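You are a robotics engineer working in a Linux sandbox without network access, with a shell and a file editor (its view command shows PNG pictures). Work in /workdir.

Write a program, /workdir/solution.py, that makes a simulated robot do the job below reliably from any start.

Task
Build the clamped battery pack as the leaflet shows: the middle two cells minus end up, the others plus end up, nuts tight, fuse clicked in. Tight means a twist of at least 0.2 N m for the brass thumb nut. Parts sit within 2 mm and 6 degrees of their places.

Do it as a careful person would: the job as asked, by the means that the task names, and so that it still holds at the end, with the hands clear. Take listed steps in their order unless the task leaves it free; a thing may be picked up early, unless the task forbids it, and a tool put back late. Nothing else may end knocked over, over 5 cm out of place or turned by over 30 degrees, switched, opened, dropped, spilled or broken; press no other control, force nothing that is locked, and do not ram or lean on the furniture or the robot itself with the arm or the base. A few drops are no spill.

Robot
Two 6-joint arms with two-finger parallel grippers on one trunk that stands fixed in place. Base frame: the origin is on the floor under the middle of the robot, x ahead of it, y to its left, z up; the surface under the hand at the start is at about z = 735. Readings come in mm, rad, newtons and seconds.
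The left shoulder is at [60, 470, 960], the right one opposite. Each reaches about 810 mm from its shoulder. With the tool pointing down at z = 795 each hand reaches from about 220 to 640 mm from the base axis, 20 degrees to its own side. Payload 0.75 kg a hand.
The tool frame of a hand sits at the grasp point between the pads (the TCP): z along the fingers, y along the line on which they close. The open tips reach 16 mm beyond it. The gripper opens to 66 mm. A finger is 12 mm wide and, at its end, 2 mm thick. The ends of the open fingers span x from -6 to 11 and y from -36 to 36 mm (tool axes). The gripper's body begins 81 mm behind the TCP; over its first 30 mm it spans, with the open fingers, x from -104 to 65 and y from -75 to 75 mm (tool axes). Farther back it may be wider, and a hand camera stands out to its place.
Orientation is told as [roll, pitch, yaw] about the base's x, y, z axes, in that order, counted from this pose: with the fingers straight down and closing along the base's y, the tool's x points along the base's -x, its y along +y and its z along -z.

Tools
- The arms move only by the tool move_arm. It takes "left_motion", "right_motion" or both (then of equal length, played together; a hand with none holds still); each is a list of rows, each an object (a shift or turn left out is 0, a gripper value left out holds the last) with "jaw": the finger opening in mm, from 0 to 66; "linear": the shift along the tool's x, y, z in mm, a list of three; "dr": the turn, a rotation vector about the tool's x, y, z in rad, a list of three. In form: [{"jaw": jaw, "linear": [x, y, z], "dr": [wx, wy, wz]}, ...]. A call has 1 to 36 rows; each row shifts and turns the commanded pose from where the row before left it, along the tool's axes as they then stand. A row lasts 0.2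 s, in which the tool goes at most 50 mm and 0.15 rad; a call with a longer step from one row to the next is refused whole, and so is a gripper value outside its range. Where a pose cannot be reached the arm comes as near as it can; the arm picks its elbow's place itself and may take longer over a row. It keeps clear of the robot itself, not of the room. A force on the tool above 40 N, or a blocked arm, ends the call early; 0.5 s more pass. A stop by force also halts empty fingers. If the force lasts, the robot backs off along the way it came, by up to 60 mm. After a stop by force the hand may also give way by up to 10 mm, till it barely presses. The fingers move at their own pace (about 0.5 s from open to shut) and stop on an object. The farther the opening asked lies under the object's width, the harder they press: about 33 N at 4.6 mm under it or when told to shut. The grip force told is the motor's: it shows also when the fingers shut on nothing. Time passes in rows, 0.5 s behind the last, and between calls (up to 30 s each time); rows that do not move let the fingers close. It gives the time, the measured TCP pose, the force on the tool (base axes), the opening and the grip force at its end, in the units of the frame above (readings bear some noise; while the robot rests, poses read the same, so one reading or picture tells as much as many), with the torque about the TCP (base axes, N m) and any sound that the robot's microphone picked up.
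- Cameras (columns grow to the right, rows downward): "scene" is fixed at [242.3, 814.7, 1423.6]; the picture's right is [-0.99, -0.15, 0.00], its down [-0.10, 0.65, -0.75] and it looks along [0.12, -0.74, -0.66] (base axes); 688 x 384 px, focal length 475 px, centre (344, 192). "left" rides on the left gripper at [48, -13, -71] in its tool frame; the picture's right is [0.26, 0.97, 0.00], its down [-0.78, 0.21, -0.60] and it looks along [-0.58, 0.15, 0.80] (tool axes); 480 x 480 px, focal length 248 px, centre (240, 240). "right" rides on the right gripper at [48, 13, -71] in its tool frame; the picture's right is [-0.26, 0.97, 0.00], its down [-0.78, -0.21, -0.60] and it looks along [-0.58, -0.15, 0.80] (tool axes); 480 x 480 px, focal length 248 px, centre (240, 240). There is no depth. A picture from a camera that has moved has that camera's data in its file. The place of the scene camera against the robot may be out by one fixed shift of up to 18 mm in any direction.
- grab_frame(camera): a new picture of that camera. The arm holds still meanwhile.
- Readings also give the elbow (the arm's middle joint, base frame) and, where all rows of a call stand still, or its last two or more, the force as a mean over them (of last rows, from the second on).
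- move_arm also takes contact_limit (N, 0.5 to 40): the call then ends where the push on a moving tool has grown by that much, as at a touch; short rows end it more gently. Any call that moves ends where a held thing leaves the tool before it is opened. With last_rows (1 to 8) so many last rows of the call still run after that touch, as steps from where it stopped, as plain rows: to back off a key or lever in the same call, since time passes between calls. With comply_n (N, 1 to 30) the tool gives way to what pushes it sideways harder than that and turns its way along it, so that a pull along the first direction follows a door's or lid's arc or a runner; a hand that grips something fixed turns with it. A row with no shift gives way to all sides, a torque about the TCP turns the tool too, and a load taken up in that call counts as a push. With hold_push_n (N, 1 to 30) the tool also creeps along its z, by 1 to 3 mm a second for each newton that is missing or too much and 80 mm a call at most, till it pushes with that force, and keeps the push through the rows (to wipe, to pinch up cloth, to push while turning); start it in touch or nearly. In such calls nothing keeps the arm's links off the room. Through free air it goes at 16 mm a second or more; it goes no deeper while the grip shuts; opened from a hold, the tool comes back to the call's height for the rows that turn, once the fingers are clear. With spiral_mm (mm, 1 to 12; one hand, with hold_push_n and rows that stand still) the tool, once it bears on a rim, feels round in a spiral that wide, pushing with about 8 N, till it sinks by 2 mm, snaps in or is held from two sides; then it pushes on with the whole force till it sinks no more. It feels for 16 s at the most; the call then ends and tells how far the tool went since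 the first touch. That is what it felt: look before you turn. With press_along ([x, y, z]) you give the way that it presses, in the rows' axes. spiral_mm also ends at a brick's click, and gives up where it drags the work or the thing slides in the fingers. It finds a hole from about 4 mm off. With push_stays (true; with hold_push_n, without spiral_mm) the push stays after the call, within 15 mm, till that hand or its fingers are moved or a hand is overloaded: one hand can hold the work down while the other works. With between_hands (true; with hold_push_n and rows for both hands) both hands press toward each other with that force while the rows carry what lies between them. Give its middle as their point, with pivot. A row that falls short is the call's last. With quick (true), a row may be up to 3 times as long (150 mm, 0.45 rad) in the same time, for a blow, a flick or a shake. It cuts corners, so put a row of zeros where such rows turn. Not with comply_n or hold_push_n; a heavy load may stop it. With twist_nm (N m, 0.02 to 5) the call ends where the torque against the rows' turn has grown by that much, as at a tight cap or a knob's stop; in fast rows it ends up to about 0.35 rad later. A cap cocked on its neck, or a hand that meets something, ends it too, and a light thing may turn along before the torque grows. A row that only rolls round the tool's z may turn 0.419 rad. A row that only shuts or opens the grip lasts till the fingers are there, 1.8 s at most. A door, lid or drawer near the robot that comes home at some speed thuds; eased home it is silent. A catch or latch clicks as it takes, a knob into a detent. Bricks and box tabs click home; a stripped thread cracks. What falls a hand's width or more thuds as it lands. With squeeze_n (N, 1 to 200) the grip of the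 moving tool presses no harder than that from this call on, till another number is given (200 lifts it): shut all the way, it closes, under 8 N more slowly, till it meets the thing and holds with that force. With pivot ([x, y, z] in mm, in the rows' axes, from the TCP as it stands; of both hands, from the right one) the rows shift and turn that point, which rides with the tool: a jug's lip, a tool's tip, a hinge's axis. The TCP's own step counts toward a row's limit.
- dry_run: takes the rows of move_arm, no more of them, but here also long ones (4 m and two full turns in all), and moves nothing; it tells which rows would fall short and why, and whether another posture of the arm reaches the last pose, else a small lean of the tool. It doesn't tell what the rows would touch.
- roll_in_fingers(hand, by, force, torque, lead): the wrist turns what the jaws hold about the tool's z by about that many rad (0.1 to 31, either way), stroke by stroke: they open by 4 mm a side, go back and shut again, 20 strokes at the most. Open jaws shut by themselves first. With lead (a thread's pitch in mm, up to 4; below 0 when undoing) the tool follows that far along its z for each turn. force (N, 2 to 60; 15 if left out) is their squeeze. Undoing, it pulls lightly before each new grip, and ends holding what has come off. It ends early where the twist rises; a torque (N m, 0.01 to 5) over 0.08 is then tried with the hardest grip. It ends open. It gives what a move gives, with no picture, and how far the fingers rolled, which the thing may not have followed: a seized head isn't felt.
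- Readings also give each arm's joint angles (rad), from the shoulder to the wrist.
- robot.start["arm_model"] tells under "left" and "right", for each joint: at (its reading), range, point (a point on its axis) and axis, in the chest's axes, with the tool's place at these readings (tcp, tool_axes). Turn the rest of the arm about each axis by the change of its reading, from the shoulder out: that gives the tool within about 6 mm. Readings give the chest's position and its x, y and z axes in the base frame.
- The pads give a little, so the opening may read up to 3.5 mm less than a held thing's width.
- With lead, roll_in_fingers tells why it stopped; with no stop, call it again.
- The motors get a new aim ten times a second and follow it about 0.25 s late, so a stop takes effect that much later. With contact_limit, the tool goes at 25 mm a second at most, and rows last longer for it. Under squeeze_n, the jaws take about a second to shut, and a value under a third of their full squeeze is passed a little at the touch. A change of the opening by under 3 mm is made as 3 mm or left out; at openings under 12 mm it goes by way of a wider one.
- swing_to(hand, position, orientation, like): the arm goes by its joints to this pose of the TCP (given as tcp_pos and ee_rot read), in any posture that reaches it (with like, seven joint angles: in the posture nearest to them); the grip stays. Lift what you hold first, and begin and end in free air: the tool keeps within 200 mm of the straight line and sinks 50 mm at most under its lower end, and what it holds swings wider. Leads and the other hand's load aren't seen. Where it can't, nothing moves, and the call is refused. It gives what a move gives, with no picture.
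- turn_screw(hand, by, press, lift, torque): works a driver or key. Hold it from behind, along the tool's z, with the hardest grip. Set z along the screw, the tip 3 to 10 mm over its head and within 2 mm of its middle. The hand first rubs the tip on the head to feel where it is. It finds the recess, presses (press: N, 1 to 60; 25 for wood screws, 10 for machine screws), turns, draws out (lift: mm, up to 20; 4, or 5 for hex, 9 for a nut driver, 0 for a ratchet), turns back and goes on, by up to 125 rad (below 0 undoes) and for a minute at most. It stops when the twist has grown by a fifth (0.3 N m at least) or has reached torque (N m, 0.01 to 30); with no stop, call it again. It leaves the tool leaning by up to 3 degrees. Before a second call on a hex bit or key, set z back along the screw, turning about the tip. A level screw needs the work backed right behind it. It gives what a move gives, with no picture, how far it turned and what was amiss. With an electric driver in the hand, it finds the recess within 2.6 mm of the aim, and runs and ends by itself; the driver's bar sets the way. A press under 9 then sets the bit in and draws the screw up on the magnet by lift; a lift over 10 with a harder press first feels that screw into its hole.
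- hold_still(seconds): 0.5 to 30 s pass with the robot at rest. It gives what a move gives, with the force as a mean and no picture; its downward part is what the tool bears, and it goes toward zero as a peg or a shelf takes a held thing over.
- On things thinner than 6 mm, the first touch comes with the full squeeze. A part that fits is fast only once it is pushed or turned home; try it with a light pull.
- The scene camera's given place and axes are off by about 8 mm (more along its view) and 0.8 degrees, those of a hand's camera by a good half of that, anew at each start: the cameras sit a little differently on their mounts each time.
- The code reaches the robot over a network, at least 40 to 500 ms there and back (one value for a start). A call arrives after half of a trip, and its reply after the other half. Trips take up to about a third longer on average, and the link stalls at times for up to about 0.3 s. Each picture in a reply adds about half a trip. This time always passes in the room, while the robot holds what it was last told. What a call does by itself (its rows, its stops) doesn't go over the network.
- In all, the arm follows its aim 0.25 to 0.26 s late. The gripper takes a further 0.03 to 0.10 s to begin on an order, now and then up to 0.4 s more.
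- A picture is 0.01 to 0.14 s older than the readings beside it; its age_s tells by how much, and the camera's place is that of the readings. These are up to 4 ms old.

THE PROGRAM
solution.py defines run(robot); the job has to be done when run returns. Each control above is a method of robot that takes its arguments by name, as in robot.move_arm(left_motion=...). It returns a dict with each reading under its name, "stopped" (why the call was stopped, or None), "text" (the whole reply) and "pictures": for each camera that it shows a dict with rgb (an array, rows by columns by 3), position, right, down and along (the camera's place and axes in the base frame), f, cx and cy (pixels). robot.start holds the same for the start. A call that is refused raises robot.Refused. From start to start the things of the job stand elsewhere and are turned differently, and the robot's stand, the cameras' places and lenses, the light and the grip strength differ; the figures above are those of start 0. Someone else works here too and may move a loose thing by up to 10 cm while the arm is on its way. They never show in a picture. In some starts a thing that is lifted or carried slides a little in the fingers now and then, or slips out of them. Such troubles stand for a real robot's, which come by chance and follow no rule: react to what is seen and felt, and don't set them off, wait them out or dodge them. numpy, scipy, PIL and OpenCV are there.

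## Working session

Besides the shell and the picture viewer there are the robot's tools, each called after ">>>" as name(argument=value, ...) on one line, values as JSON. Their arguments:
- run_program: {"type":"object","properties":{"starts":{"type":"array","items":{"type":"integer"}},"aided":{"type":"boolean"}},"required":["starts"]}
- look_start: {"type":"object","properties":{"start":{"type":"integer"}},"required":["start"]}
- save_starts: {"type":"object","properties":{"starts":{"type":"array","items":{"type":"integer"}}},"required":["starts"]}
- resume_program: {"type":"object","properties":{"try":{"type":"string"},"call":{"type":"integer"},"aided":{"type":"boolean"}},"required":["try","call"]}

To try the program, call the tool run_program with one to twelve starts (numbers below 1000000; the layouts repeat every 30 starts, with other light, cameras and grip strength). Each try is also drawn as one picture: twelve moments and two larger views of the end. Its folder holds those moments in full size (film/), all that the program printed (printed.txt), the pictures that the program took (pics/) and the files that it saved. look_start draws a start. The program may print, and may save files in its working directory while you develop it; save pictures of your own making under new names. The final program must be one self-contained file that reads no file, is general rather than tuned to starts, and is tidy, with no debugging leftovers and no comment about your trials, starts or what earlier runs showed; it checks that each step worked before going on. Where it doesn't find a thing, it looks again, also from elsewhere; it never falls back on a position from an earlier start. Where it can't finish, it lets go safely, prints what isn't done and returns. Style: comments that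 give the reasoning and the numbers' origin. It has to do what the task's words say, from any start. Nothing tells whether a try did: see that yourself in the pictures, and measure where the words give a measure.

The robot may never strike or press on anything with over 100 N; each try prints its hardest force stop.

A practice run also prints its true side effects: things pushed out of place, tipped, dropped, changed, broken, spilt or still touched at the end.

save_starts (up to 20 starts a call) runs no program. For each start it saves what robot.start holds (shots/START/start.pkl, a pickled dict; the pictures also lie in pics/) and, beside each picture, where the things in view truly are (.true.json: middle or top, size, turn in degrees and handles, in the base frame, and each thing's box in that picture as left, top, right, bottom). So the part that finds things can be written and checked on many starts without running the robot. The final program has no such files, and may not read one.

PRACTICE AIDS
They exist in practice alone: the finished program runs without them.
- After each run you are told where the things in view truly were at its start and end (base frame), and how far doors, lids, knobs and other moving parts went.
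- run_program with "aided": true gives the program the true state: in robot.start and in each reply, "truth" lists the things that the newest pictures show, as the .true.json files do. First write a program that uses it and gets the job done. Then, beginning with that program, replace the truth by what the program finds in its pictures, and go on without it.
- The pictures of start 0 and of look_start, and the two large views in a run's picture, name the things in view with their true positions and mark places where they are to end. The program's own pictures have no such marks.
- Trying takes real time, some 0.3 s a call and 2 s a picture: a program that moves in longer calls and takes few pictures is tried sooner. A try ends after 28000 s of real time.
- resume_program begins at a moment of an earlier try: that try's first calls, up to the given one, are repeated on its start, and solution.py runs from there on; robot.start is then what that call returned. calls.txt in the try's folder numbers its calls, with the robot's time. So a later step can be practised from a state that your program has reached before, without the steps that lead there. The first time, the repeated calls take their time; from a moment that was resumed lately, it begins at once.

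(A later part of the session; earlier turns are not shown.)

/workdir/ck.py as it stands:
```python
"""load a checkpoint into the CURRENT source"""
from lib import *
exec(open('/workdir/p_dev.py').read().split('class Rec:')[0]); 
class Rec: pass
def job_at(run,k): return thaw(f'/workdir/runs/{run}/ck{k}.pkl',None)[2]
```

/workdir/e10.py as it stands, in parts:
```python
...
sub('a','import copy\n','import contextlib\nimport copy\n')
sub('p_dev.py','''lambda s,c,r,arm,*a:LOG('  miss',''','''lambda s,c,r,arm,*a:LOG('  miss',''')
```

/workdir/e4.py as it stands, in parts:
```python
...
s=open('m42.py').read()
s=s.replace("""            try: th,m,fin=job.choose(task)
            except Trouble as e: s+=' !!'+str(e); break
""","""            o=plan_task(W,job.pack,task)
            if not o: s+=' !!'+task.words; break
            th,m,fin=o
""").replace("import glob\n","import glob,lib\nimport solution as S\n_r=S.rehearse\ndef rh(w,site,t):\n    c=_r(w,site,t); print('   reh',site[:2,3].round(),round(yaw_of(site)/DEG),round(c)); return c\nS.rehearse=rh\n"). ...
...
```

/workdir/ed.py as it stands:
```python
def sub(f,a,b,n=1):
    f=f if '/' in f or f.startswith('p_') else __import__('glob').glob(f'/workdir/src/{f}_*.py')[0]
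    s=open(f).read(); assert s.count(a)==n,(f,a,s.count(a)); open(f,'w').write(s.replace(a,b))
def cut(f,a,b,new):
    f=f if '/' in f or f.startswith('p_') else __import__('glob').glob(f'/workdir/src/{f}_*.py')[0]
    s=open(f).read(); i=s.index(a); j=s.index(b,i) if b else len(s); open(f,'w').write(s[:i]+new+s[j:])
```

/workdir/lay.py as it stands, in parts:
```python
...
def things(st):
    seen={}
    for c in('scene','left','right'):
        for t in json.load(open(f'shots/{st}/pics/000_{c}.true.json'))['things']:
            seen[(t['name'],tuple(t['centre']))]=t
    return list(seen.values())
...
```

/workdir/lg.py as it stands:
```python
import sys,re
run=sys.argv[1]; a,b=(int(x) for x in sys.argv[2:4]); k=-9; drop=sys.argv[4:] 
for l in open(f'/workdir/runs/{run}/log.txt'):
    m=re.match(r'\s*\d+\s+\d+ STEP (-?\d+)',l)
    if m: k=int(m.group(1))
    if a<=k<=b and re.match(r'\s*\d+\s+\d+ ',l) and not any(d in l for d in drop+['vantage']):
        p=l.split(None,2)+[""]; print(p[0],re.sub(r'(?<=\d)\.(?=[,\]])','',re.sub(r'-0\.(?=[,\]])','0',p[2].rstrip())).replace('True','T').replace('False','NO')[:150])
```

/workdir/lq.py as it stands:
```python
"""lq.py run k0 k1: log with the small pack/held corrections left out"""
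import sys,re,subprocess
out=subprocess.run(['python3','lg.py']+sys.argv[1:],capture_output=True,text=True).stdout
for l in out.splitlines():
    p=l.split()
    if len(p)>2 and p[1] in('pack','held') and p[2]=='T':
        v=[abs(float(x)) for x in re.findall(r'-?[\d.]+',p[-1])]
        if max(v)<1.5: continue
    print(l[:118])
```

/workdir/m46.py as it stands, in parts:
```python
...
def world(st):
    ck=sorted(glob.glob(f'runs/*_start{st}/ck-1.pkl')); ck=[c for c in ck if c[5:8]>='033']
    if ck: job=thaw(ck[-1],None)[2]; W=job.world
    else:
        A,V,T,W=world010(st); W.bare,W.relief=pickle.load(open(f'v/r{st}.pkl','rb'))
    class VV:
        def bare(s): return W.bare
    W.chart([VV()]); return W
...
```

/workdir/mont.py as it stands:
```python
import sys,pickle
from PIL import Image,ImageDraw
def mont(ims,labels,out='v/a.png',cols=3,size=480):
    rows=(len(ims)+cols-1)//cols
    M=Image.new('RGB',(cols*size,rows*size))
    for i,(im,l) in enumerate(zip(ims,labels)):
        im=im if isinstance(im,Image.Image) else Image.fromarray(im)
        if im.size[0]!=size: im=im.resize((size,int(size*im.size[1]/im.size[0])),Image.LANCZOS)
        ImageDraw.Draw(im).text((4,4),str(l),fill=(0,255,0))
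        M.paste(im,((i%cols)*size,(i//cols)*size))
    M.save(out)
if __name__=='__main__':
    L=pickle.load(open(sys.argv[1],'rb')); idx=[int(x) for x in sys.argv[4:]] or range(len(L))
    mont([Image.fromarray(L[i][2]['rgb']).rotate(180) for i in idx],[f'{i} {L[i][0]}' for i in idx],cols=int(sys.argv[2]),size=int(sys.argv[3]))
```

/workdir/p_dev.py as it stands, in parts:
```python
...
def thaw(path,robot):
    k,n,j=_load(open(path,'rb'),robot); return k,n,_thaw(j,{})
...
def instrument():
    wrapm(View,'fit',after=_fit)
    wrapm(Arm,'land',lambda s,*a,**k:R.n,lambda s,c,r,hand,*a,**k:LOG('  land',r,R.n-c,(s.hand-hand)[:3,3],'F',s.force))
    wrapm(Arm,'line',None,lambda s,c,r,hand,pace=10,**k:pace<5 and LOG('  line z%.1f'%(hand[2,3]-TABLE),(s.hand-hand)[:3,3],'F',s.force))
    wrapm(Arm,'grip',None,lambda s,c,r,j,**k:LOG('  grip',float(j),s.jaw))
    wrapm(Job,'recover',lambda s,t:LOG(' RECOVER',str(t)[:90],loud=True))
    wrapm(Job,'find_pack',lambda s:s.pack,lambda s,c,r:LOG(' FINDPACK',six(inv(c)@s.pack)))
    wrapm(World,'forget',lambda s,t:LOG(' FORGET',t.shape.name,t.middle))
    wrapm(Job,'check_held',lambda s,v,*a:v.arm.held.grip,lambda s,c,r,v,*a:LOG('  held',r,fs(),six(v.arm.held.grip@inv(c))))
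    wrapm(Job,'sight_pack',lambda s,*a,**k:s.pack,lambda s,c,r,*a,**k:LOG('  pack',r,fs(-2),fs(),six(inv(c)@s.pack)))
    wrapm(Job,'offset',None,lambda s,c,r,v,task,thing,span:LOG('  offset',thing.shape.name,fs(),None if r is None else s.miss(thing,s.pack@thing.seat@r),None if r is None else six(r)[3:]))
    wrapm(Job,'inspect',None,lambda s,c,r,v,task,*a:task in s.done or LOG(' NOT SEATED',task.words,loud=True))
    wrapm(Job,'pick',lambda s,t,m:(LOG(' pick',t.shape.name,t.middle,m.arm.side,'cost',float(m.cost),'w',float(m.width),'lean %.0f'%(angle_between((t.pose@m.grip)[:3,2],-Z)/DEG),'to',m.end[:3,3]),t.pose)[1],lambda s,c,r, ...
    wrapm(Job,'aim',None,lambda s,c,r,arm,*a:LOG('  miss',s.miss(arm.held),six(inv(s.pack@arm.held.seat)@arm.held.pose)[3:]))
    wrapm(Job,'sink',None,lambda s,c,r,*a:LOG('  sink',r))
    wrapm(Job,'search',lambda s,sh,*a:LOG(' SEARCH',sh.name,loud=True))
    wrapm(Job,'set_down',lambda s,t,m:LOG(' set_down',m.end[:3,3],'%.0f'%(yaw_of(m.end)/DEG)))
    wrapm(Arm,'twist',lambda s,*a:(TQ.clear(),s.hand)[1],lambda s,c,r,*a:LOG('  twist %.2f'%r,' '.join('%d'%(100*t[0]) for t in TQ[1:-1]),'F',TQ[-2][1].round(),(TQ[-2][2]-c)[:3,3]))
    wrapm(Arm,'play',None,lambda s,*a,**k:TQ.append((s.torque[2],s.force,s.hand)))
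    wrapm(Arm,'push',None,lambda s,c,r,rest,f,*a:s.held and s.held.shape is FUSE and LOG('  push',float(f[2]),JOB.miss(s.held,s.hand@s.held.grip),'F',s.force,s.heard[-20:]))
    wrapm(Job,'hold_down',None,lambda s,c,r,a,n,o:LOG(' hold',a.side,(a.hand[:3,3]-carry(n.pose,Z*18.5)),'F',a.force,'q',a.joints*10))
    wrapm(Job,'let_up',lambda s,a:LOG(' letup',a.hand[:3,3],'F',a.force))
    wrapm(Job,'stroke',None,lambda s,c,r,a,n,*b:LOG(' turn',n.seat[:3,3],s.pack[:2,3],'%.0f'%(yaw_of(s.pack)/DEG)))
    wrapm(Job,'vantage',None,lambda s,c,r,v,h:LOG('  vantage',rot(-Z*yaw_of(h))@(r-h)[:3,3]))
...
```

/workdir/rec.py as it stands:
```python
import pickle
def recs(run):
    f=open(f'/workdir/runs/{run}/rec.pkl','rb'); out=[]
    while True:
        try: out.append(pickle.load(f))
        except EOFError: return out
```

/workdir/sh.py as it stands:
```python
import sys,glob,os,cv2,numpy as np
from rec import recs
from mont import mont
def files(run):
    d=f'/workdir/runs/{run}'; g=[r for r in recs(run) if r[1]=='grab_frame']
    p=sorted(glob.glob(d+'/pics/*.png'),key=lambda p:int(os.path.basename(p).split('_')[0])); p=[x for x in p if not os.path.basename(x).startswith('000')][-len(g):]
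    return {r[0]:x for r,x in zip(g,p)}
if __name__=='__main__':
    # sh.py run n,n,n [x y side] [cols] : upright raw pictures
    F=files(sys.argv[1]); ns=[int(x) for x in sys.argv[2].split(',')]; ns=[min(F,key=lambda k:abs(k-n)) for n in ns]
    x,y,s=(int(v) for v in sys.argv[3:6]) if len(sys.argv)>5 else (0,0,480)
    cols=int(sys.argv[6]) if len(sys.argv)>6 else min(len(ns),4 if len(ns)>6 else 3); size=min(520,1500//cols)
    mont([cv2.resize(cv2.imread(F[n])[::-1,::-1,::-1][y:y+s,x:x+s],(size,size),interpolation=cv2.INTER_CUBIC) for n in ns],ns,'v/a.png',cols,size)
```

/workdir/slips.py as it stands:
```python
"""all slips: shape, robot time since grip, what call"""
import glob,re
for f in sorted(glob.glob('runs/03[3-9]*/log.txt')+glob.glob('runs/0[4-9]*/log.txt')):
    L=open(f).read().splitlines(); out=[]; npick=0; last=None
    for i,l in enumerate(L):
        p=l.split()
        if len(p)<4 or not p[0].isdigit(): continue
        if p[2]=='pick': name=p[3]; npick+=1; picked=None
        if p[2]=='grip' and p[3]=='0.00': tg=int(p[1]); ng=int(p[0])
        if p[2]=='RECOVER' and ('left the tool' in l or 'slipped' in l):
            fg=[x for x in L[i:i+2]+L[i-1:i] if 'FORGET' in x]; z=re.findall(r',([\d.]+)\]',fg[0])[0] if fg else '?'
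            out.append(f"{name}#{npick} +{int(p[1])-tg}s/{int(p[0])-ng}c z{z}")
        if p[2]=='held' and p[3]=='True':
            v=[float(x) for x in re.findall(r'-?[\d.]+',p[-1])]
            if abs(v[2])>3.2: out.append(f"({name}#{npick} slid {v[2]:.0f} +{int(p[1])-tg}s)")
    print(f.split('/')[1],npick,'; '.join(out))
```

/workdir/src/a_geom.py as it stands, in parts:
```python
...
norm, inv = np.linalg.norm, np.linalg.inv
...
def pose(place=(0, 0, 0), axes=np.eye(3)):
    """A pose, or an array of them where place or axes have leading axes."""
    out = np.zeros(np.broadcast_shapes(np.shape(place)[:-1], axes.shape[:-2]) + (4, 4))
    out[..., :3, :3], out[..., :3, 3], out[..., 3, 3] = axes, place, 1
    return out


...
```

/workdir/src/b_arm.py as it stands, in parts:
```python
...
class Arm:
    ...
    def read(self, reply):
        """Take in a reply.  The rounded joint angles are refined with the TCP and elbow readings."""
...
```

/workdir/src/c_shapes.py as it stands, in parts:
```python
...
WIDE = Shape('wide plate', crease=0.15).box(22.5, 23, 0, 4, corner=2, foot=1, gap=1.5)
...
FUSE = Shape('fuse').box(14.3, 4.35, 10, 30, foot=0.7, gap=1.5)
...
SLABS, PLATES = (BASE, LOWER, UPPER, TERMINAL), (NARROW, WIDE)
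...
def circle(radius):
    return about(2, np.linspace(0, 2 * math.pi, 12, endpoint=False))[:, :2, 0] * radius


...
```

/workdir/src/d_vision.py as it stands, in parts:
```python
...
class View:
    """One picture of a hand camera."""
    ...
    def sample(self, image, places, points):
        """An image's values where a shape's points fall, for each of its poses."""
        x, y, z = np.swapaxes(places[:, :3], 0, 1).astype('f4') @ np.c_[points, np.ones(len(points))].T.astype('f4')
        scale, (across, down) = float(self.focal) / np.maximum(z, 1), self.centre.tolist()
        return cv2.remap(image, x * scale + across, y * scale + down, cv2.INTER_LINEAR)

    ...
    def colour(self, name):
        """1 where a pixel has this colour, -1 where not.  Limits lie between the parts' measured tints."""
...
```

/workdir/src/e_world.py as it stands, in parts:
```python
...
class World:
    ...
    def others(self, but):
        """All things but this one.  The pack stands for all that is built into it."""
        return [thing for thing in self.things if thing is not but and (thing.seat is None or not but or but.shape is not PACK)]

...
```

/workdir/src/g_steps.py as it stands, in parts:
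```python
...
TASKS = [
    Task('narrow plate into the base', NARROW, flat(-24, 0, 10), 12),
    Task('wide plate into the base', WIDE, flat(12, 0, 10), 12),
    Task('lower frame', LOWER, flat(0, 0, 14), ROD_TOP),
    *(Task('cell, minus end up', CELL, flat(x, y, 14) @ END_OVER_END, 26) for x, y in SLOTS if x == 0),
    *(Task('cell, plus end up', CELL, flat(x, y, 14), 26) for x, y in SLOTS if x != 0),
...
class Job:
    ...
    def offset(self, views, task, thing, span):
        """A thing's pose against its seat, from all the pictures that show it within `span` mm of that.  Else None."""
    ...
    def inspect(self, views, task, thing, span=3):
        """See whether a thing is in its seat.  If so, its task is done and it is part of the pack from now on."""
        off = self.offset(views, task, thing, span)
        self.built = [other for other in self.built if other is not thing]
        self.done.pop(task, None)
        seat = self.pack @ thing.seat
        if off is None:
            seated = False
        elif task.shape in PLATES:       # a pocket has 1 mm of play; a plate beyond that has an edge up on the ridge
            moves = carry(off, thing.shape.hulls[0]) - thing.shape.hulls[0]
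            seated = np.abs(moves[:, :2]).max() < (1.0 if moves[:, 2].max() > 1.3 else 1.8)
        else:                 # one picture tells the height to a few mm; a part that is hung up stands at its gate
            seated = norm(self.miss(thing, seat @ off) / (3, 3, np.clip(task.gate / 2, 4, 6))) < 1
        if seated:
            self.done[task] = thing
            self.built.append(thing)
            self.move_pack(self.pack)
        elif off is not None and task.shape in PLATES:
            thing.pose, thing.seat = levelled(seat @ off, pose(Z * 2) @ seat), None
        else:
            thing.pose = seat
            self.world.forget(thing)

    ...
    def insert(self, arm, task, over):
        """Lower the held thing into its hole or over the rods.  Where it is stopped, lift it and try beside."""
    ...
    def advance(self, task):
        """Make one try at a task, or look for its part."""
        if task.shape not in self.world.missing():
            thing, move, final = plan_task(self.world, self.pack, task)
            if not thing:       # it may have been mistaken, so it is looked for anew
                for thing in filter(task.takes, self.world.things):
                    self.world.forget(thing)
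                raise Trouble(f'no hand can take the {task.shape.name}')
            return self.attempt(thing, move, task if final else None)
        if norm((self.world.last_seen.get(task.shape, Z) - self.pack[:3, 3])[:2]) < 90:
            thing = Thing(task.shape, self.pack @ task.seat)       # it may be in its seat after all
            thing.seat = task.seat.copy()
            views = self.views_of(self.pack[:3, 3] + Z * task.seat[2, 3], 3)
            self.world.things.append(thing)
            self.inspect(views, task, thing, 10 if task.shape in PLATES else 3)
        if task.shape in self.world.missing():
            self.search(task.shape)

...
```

```bash
cd /workdir && python3 - <<'E'
from ed import *
sub('p_dev.py','s.held and s.held.shape is FUSE and','s.held and s.held.shape is FUSE and s.held.seat is not None and')
sub('g','''            self.world.things.append(thing)
            self.inspect(views, task, thing, 10 if task.shape in PLATES else 3)''','''            self.inspect(views, task, thing, 10 if task.shape in PLATES else 3)''')
sub('g','''        self.built = [other for other in self.built if other is not thing]
        self.done.pop(task, None)''','''        self.built = [other for other in self.built if other is not thing]
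        self.world.things = self.world.others(thing) + [thing]
        self.done.pop(task, None)''')
E
python3 lg.py 038_start56 12 12 land push grip held | cut -c1-100 | head -24; python3 sh.py 038_start56 618,631,684 40 0 400
```

```text
603 STEP 12 wide plate into the upper frame wall 1506 cpu 127
603 pick wide plate [368.7,245,749] left cost 1.24 w 46.00 lean 0 to [297,5.5,821.4]
610 picked T wide:0.86/1.00 [0.7,-0.1,0.7]
614 pack T uppe:0.93/0.57 uppe:0.94/0.60 [0.3,0.1,-0.2,0,0.1,0.2]
617 pack T wide:0.94/1.00 uppe:0.96/0.36 [0.3,0.2,0.7,0,-0.2,0.1]
617 miss [0.5,-0.5,31.2] [1,0.6,0.4]
621 pack T wide:0.90/1.00 uppe:0.94/0.40 [0.1,-0.1,-0.5,0,-0.1,0]
621 miss [-0.3,0.3,7.7] [1.1,1.6,0.4]
631 pack T uppe:0.87/0.53 uppe:0.85/0.55 [0.4,0.2,-0.3,0,-0.1,0]
631 pack T wide:0.86/1.00 uppe:0.79/0.67 [0.3,0.1,0.9,0,-0.1,-0.2]
631 FORGET wide plate [297.4,5.5,823.9]
631 RECOVER the pack is not where it was
673 FINDPACK [-3.5,2.3,1.9,-0.4,0.1,-0.4]
684 pack T uppe:0.71/0.94 uppe:0.79/0.67 [4,-3.3,-1,0,-0.2,0.6]
684 RECOVER the pack is not where it was
690 FINDPACK [-0.5,0.1,-0.8,0.1,0.1,0]
690 FAIL 12 IndexError('list index out of range')
```

View /workdir/v/a.png

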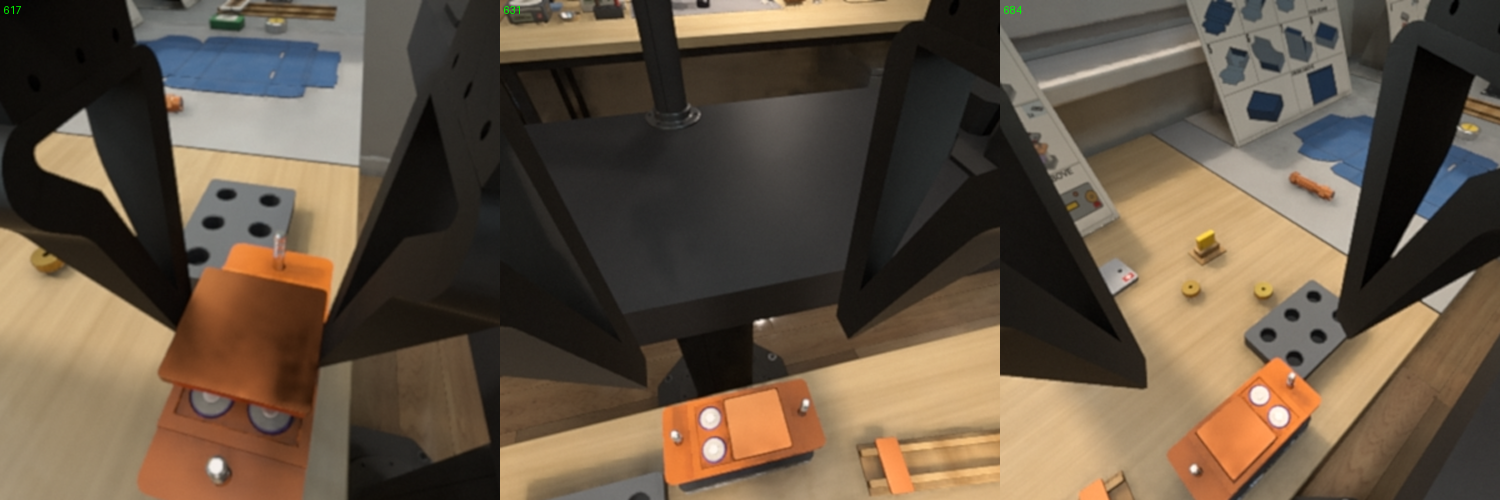

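```bash
cd /workdir && python3 lq.py 038_start67 12 12 land push line | cut -c1-105 | head -44 | grep -v "grip\|picked"; python3 sh.py 038_start67 490,507,511,560,590,597 40 0 440 3
```

```text
479 STEP 12 wide plate into the upper frame wall 1223 cpu 99
479 pick wide plate [287.3,401.5,749] left cost 1.26 w 46.00 lean 0 to [311.5,191.5,820.7]
491 !! move_arm stopped in row 15 (left hand): the held thing left the tool; the commanded pose is now th
491 RECOVER the left arm stopped in row 15 (left hand): the held thing left the tool; the commanded po
491 FORGET wide plate [297.3,256.9,864.8]
500 FINDPACK [0.7,-1.1,0.1,-0.2,0.1,0.1]
511 offset wide plate wide:0.58/0.76 [-0.1,4.9,0.5] [-0.1,-0.3,0.1]
511 NOT SEATED wide plate into the upper frame
511 pick wide plate [316.5,191.8,819] left cost 2.20 w 46.00 lean 0 to [311.6,191.7,822]
518 pick wide plate [311.1,193,818.4] left cost 2.20 w 46.00 lean 0 to [311.6,191.7,822]
525 pick wide plate [312.1,193.3,817.9] left cost 2.20 w 46.00 lean 0 to [311.6,191.7,822]
532 pick wide plate [307.5,194.2,818.4] left cost 2.20 w 46.00 lean 0 to [311.6,191.7,822]
539 pick wide plate [311.7,193,817.8] left cost 2.20 w 46.00 lean 0 to [311.6,191.7,822]
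546 pick wide plate [311.3,193,818.1] left cost 2.20 w 46.00 lean 0 to [311.6,191.7,822]
553 pick wide plate [311.2,193,818.1] left cost 2.20 w 46.00 lean 0 to [311.6,191.7,822]
562 pick wide plate [311.9,193.1,818] left cost 2.20 w 46.00 lean 0 to [311.6,191.7,822]
572 pick wide plate [311.7,193.1,817.7] left cost 2.20 w 46.00 lean 0 to [311.6,191.7,822]
```

View /workdir/v/a.png

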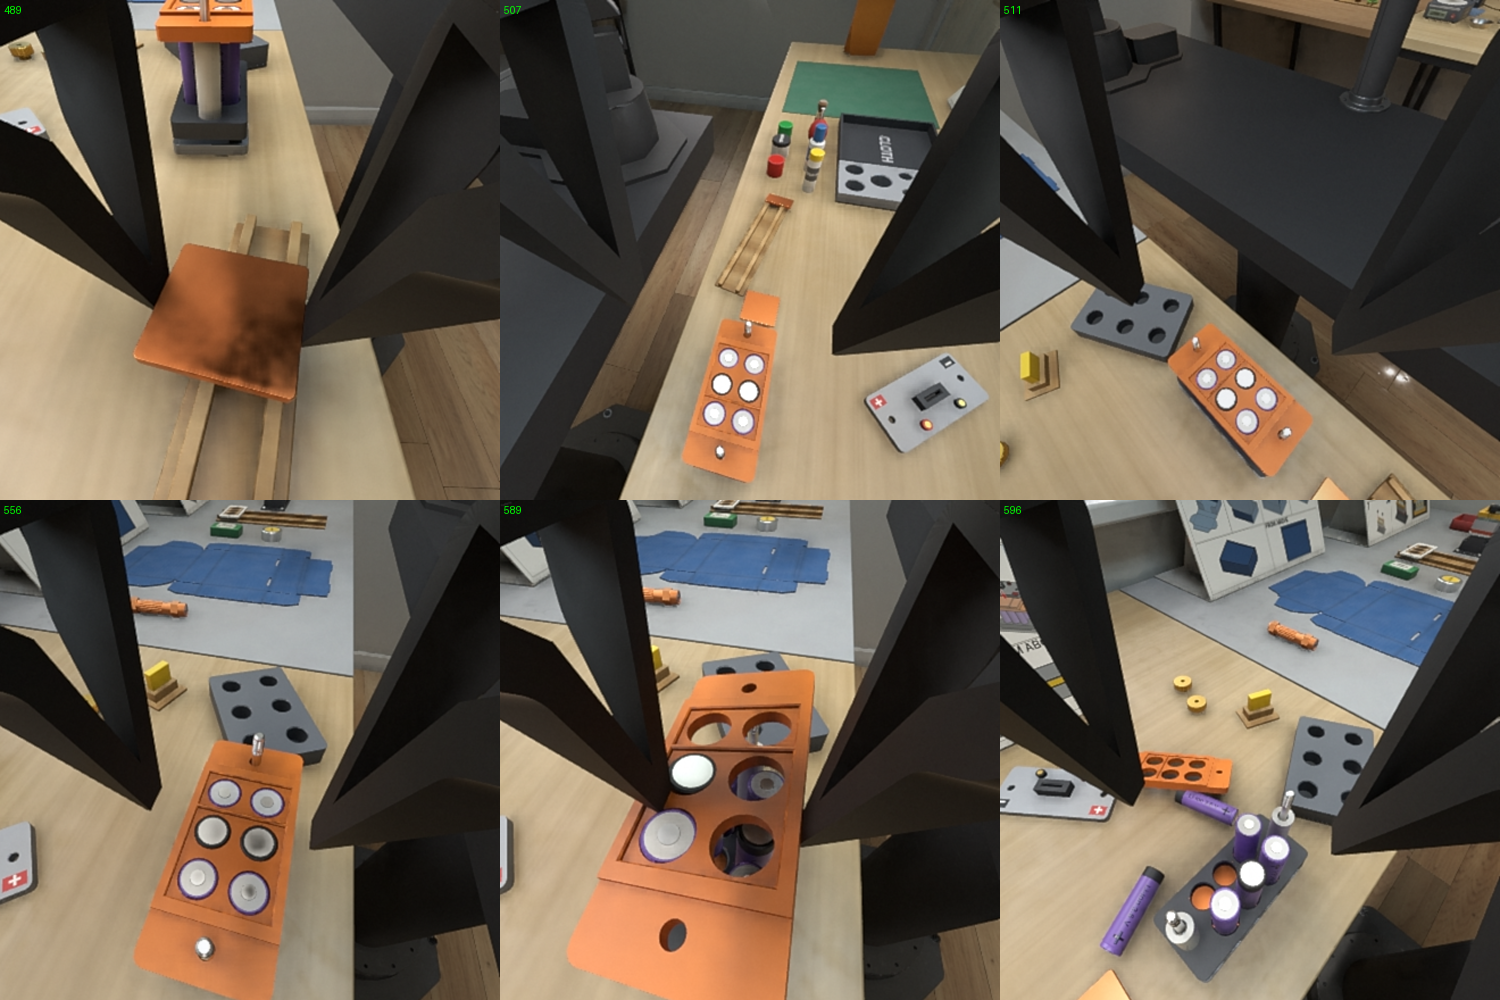

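```bash
cd /workdir
awk '/    def sample\(/{f=1} /    def sight\(/{f=0} f' src/d_vision.py; awk '/    def tint\(/{f=1} /^def find_mount/{f=0} f' src/d_vision.py | grep -v "^$" | awk '/def polarity/{s=1} /def likeness/{s=0} /def overhead/{s=1} /def candidates/{s=0} !s'; sed -n 181,222p src/c_shapes.py | grep -v "^$"
```

```text
    def sample(self, image, places, points):
        """An image's values where a shape's points fall, for each of its poses."""
        x, y, z = np.swapaxes(places[:, :3], 0, 1).astype('f4') @ np.c_[points, np.ones(len(points))].T.astype('f4')
        scale, (across, down) = float(self.focal) / np.maximum(z, 1), self.centre.tolist()
        return cv2.remap(image, x * scale + across, y * scale + down, cv2.INTER_LINEAR)

    def tint(self):
        """Log of red over green, of blue over green, and of brightness, each against the bench's wood."""
        red, green, blue = np.moveaxis(np.log(self.smooth + 4) - self.arm.wood.astype('f4'), -1, 0)
        return red - green, blue - green, (red + green + blue) / 3
    def colour(self, name):
        """1 where a pixel has this colour, -1 where not.  Limits lie between the parts' measured tints."""
        if not self.colours:
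            red, blue, bright = self.tint
            glare = self.smooth[..., 0] > 246        # on copper and brass, red saturates first
            self.colours = {'wood': (np.abs(red) < 0.075) & (np.abs(blue) < 0.11) & (bright > -0.8),
                            'grey': (blue > 0.13) & (blue < 0.42) & (red < -0.03),
                            'white': (blue > 0.06) & (blue < 0.42) & (red < 0.03) & (bright > -0.35),
                            'purple': blue > 0.48,
                            'orange': (red > 0.13) & (blue < 0) | glare & (blue < 0.12),
                            'yellow': (blue < -0.2) & (red < 0.22) | glare & (red < 0)}
        return (2 * self.colours[name].astype('f4') - 1) * (1 - self.covered)
    def candidates(self, stance, known):
        """Poses on the bench where a stance's pattern of colour shows, the best first."""
        clear = self.clear_of(known)
        layers = [(self.overhead(self.colour(name) * clear, z), points, weight)
                  for name, z, points, weight in stance.pattern]
        scores, yaws = np.zeros((2, *MAP.shape[:2]))
        for yaw in [0] if stance.round else np.arange(0, math.pi, (5 if stance.shape in SLABS else 10) * DEG):
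            score = 0
            for layer, points, weight in layers:
                cells = np.round(points @ rot(Z * yaw)[:2, :2].T / MAP_PITCH).astype(int)
                half = np.abs(cells).max()
                padded, (rows, columns) = np.pad(layer, half), layer.shape
                score = score + sum(padded[i:i + rows, j:j + columns] for i, j in cells + half) * (weight / len(cells))
            yaws[score > scores] = yaw
            scores = np.maximum(score, scores)
        found = []
        while len(found) < 8 and scores.max() > 0.4:
            best = np.unravel_index(scores.argmax(), scores.shape)
            found.append(flat(*MAP[best], TABLE, yaws[best]))
            scores[norm(MAP - MAP[best], axis=2) < (40 if stance.shape in SLABS else 14)] = 0
        return found
    def likeness(self, stance, at):
        """How well the picture shows a stance's pattern at this pose: 1 is perfect."""
        place = (inv(self.camera) @ at)[None]
        return sum(weight * self.sample(self.colour(name), place, np.insert(points, 2, z, axis=1)).mean()
                   for name, z, points, weight in stance.pattern)
class Stance:
    """A way that a part can rest on the bench, and the pattern of colour that it then shows."""
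    def __init__(self, shape, rests, pattern, usual=True):
        self.shape, self.rests = shape, rests      # its possible poses in the pattern's frame
        self.pattern = pattern                     # (colour, height, points, weight); weight below 0: not this colour
        self.usual = usual                         # False: only after a fall
        self.round = shape.ends == 0 and rests[0][2, 2] > 0.5
def oblong(colour, half_x, half_y, z):
    def rim(grow):
        corners = np.array([(1, 1), (-1, 1), (-1, -1), (1, -1), (1, 1)]) * (half_x + grow, half_y + grow)
        return np.vstack([np.linspace(a, b, 11)[1::2] for a, b in zip(corners, corners[1:])])
    return [(colour, z, rim(-2.5), 0.5), (colour, z, rim(3), -0.5)]
def circle(radius):
    return about(2, np.linspace(0, 2 * math.pi, 12, endpoint=False))[:, :2, 0] * radius
def washer(colour, radius, z):
    return [(colour, z, circle(0.68 * radius), 0.5), (colour, z, circle(0.5), -0.25),
            (colour, z, circle(radius + 3), -0.25)]
def standing_cell(floor, in_block):
    """A bright cap over a purple side, with or without the block's grey round it."""
    return [('white', floor + 65, circle(4.5), 0.3), ('white', floor + 65, circle(9.5), -0.2),
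            *(('purple', floor + z, np.zeros((1, 2)), 0.1) for z in (24, 32, 40)),
            ('grey', BLOCK_TOP, circle(14), 0.2 if in_block else -0.2)]
def lying(length, radius):
    """A thing on its side, its middle over the origin, pointing either way along x."""
    return [pose(Z * radius, rot(Z * turn) @ rot(Y * 90 * DEG) @ rot(Z * 90 * DEG)) @ pose(-Z * length / 2)
            for turn in (0, math.pi)]
EITHER_WAY = [pose(), flat(0, 0, 0, math.pi)]
END_OVER_END = pose(Z * 65, rot(X * math.pi))                # of a cell
LOOKALIKE = {BASE: EITHER_WAY[1], UPPER: EITHER_WAY[1], TERMINAL: EITHER_WAY[1], CELL: END_OVER_END,
```

```bash
cd /workdir && export OMP_NUM_THREADS=1 OPENBLAS_NUM_THREADS=1; python3 - <<'E'
from ed import *
sub('d','''    def likeness(self''','''    def copper(self, plate, at):
        """Whether a plate's face shows at this pose.  An empty pocket has the same outline, but the cells' ends show in it."""
        points = np.vstack([circle(4) + (x, y) for x in ((-12, 12) if plate is WIDE else (0,)) for y in (-12, 12)])
        return self.sample(self.colour('orange'), (inv(self.camera) @ at)[None], np.insert(points, 2, 4, axis=1)).mean()

    def likeness(self''')
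E
cat > vw.py <<'E'
from ck import *
from rec import recs
from sh import files
import functools
@functools.cache
def RF(run): return {r[0]:r for r in recs(run)},files(run)
def view_at(run,n,job):
    R,F=RF(run); side=R[n][2]['camera']; arm=job.arms[side=='right']; k=n-1
    while R[k][1]=='grab_frame': k-=1
    arm.read(R[k][3]); arm.held=None
    return View(dict(R[n][3]['pictures'][side],rgb=cv2.imread(F[n])[...,::-1].copy()),arm)
def last_views(run,k,count):
    _,n,job=thaw(f'/workdir/runs/{run}/ck{k}.pkl',None); ns=[m for m in RF(run)[1] if m<=n][-count:]
    return job,[view_at(run,m,job) for m in ns]
E
cat > m57.py <<'E'
from vw import *
import glob
for d in sorted(glob.glob('runs/03[78]_*')):
    run=d[5:]; s=run
    for k,tasks,c in((1,(0,1),3),(2,(0,1),3),(12,(12,13),1),(13,(12,13),3),(14,(12,13),3)):
        if not glob.glob(f'{d}/ck{k}.pkl'): continue
        job,V=last_views(run,k,c); s+=' |'
        for t in tasks: s+=' '+('+' if t<k else '-')+','.join('%d'%round(9*v.copper(TASKS[t].shape,job.pack@TASKS[t].seat)) for v in V)
    print(s); RF.cache_clear()
E
python3 m57.py
```

```text
037_start26 | +2,9,1 --9,-9,-9 | +9,9,-9 +6,9,4 | --9 --9 | +9,9,9 --9,-9,-9 | +9,9,-3 +9,9,9
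037_start28 | +0,9,9 --9,-9,-9 | +9,9,9 +7,9,9 | --9 --9 | +9,9,-2 --9,-9,-9 | +9,9,-1 +9,9,-1
037_start29 | +5,9,9 --9,-9,-9 | +9,9,9 +8,9,-5 | --9 --9 | +9,9,9 --9,-9,-8 | +9,9,9 +9,9,9
037_start31 | +3,9,0 --9,-9,-9 | +9,0,9 +5,0,9 | --9 --8 | +9,0,9 --3,-9,-9 | +9,0,9 +-2,0,9
037_start36 | +0,9,9 --9,-9,-9 | +9,9,9 +8,9,9 | --9 --9 | +9,9,9 --9,-9,-9 | +9,9,9 +9,9,9
037_start37 | +0,9,9 --9,-9,-9 | +9,9,-1 +9,-5,6 | --9 --9 | +9,3,4 --9,-9,-9 | +9,2,4 +9,-9,-3
037_start42 | +8,9,9 --9,-9,-9 | +9,9,9 +8,9,9 | --9 --9 | +9,-4,7 --9,-9,-9 | +0,9,9 +9,0,9
037_start43 | +6,5,9 --9,-9,-9 | +9,9,-9 +9,0,0 | --9 --9 | +9,-9,4 --9,-9,-9 | +8,5,-9 +9,7,9
037_start44 | +4,-9,7 --9,-9,-9 | +2,9,9 +9,2,9 | --9 --9 | +9,8,6 --9,-9,-9 | +0,9,0 +9,0,-9
037_start49 | +9,9,9 --9,-9,-9 | +9,9,9 +9,9,9 | --9 --9 | +9,9,9 --9,-9,-9 | +9,9,9 +9,9,9
038_start32
038_start33 | +0,9,9 --9,-9,-9 | +9,9,9 +9,1,9
038_start34 | +2,9,9 --9,-9,-9 | +9,9,9 +6,9,9 | --9 --9 | +9,9,9 --8,-9,-9 | +9,9,9 +9,9,9
038_start47 | +3,9,9 --9,-9,-9 | +9,9,9 +7,9,9
038_start56 | +0,9,9 --9,-9,-9 | +9,9,9 +6,9,9 | --9 --9
038_start57 | +9,9,9 --9,-9,-9 | +9,9,9 +9,9,9 | --9 --9 | +9,9,9 --9,-9,-9 | +9,9,9 +9,9,9
038_start59 | +9,0,0 --9,-9,-9 | +9,9,0 +9,9,9 | --9 --9 | +9,0,-9 --9,-9,-9 | +0,-9,0 +9,-9,0
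038_start60 | +0,9,9 --9,-9,-9 | +9,9,9 +5,9,9 | --9 --9 | +9,9,9 --9,-9,-9 | +8,9,9 +9,9,9
038_start66 | +0,9,9 --9,-9,-9 | +9,9,9 +6,9,9 | --9 --9 | +9,9,9 --9,-9,-9 | +9,9,9 +9,9,9
038_start67 | +0,9,9 --9,-9,-9 | +9,9,9 +6,9,9 | --9 --9
038_start73 | +9,9,9 --9,-9,-9 | +9,0,9 +6,1,9 | --9 --9 | +9,9,8 --9,-9,-9 | +7,9,9 +9,9,9
038_start79 | +2,9,9 --9,-9,-9 | +9,9,9 +7,9,9 | --9 --9 | +9,9,9 --9,-9,-9 | +9,9,8 +9,9,9
```

```bash
cd /workdir && wc -l src/* && ls
```

```text
    83 src/a_geom.py
   255 src/b_arm.py
   265 src/c_shapes.py
   370 src/d_vision.py
   222 src/e_world.py
   384 src/f_plan.py
   715 src/g_steps.py
  2294 total
an.py
build.py
cal010.pkl
ck.py
col.pkl
dev.json
dev0.py
e1.py
e10.py
e11.py
e2.py
e3.py
e4.py
e5.py
e6.py
e7.py
e8.py
e9.py
ed.py
fits006.pkl
fits007.pkl
fits009.pkl
fr.py
head.py
kin0.py
lay.py
lg.py
lib.py
lq.py
m1.py
m10.py
m11.py
m12.py
m13.py
m14.py
m15.py
m16.py
m17.py
m18.py
m19.py
m2.py
m20.py
m21.py
m22.py
m23.py
m24.py
m25.py
m26.py
m27.py
m28.py
m29.py
m3.py
m30.py
m31.py
m32.py
m33.py
m34.py
m35.py
m36.py
m37.py
m38.py
m39.py
m4.py
m40.py
m41.py
m42.py
m43.py
m44.py
m45.py
m46.py
m47.py
m48.py
m49.py
m5.py
m50.py
m51.py
m52.py
m53.py
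m54.py
m55.py
m56.py
m57.py
m6.py
m7.py
m8.py
m9.py
mont.py
mounts010.pkl
p_body.py
p_dev.py
p_exp.py
p_exp_nut1.py
p_fuse.py
p_pulse.py
p_round.py
p_survey.py
pics
plot.py
rec.py
rp.py
runs
sc.py
sh.py
shots
slips.py
solution.py
src
src_bak1
src_bak2
src_bak3
src_bak4
start0
t1.py
t2.py
t3.py
t4.py
t5.py
t6.py
t7.py
t8.py
tcp.py
tr.py
tri.py
tw.sh
v
vis0.py
vw.py
```

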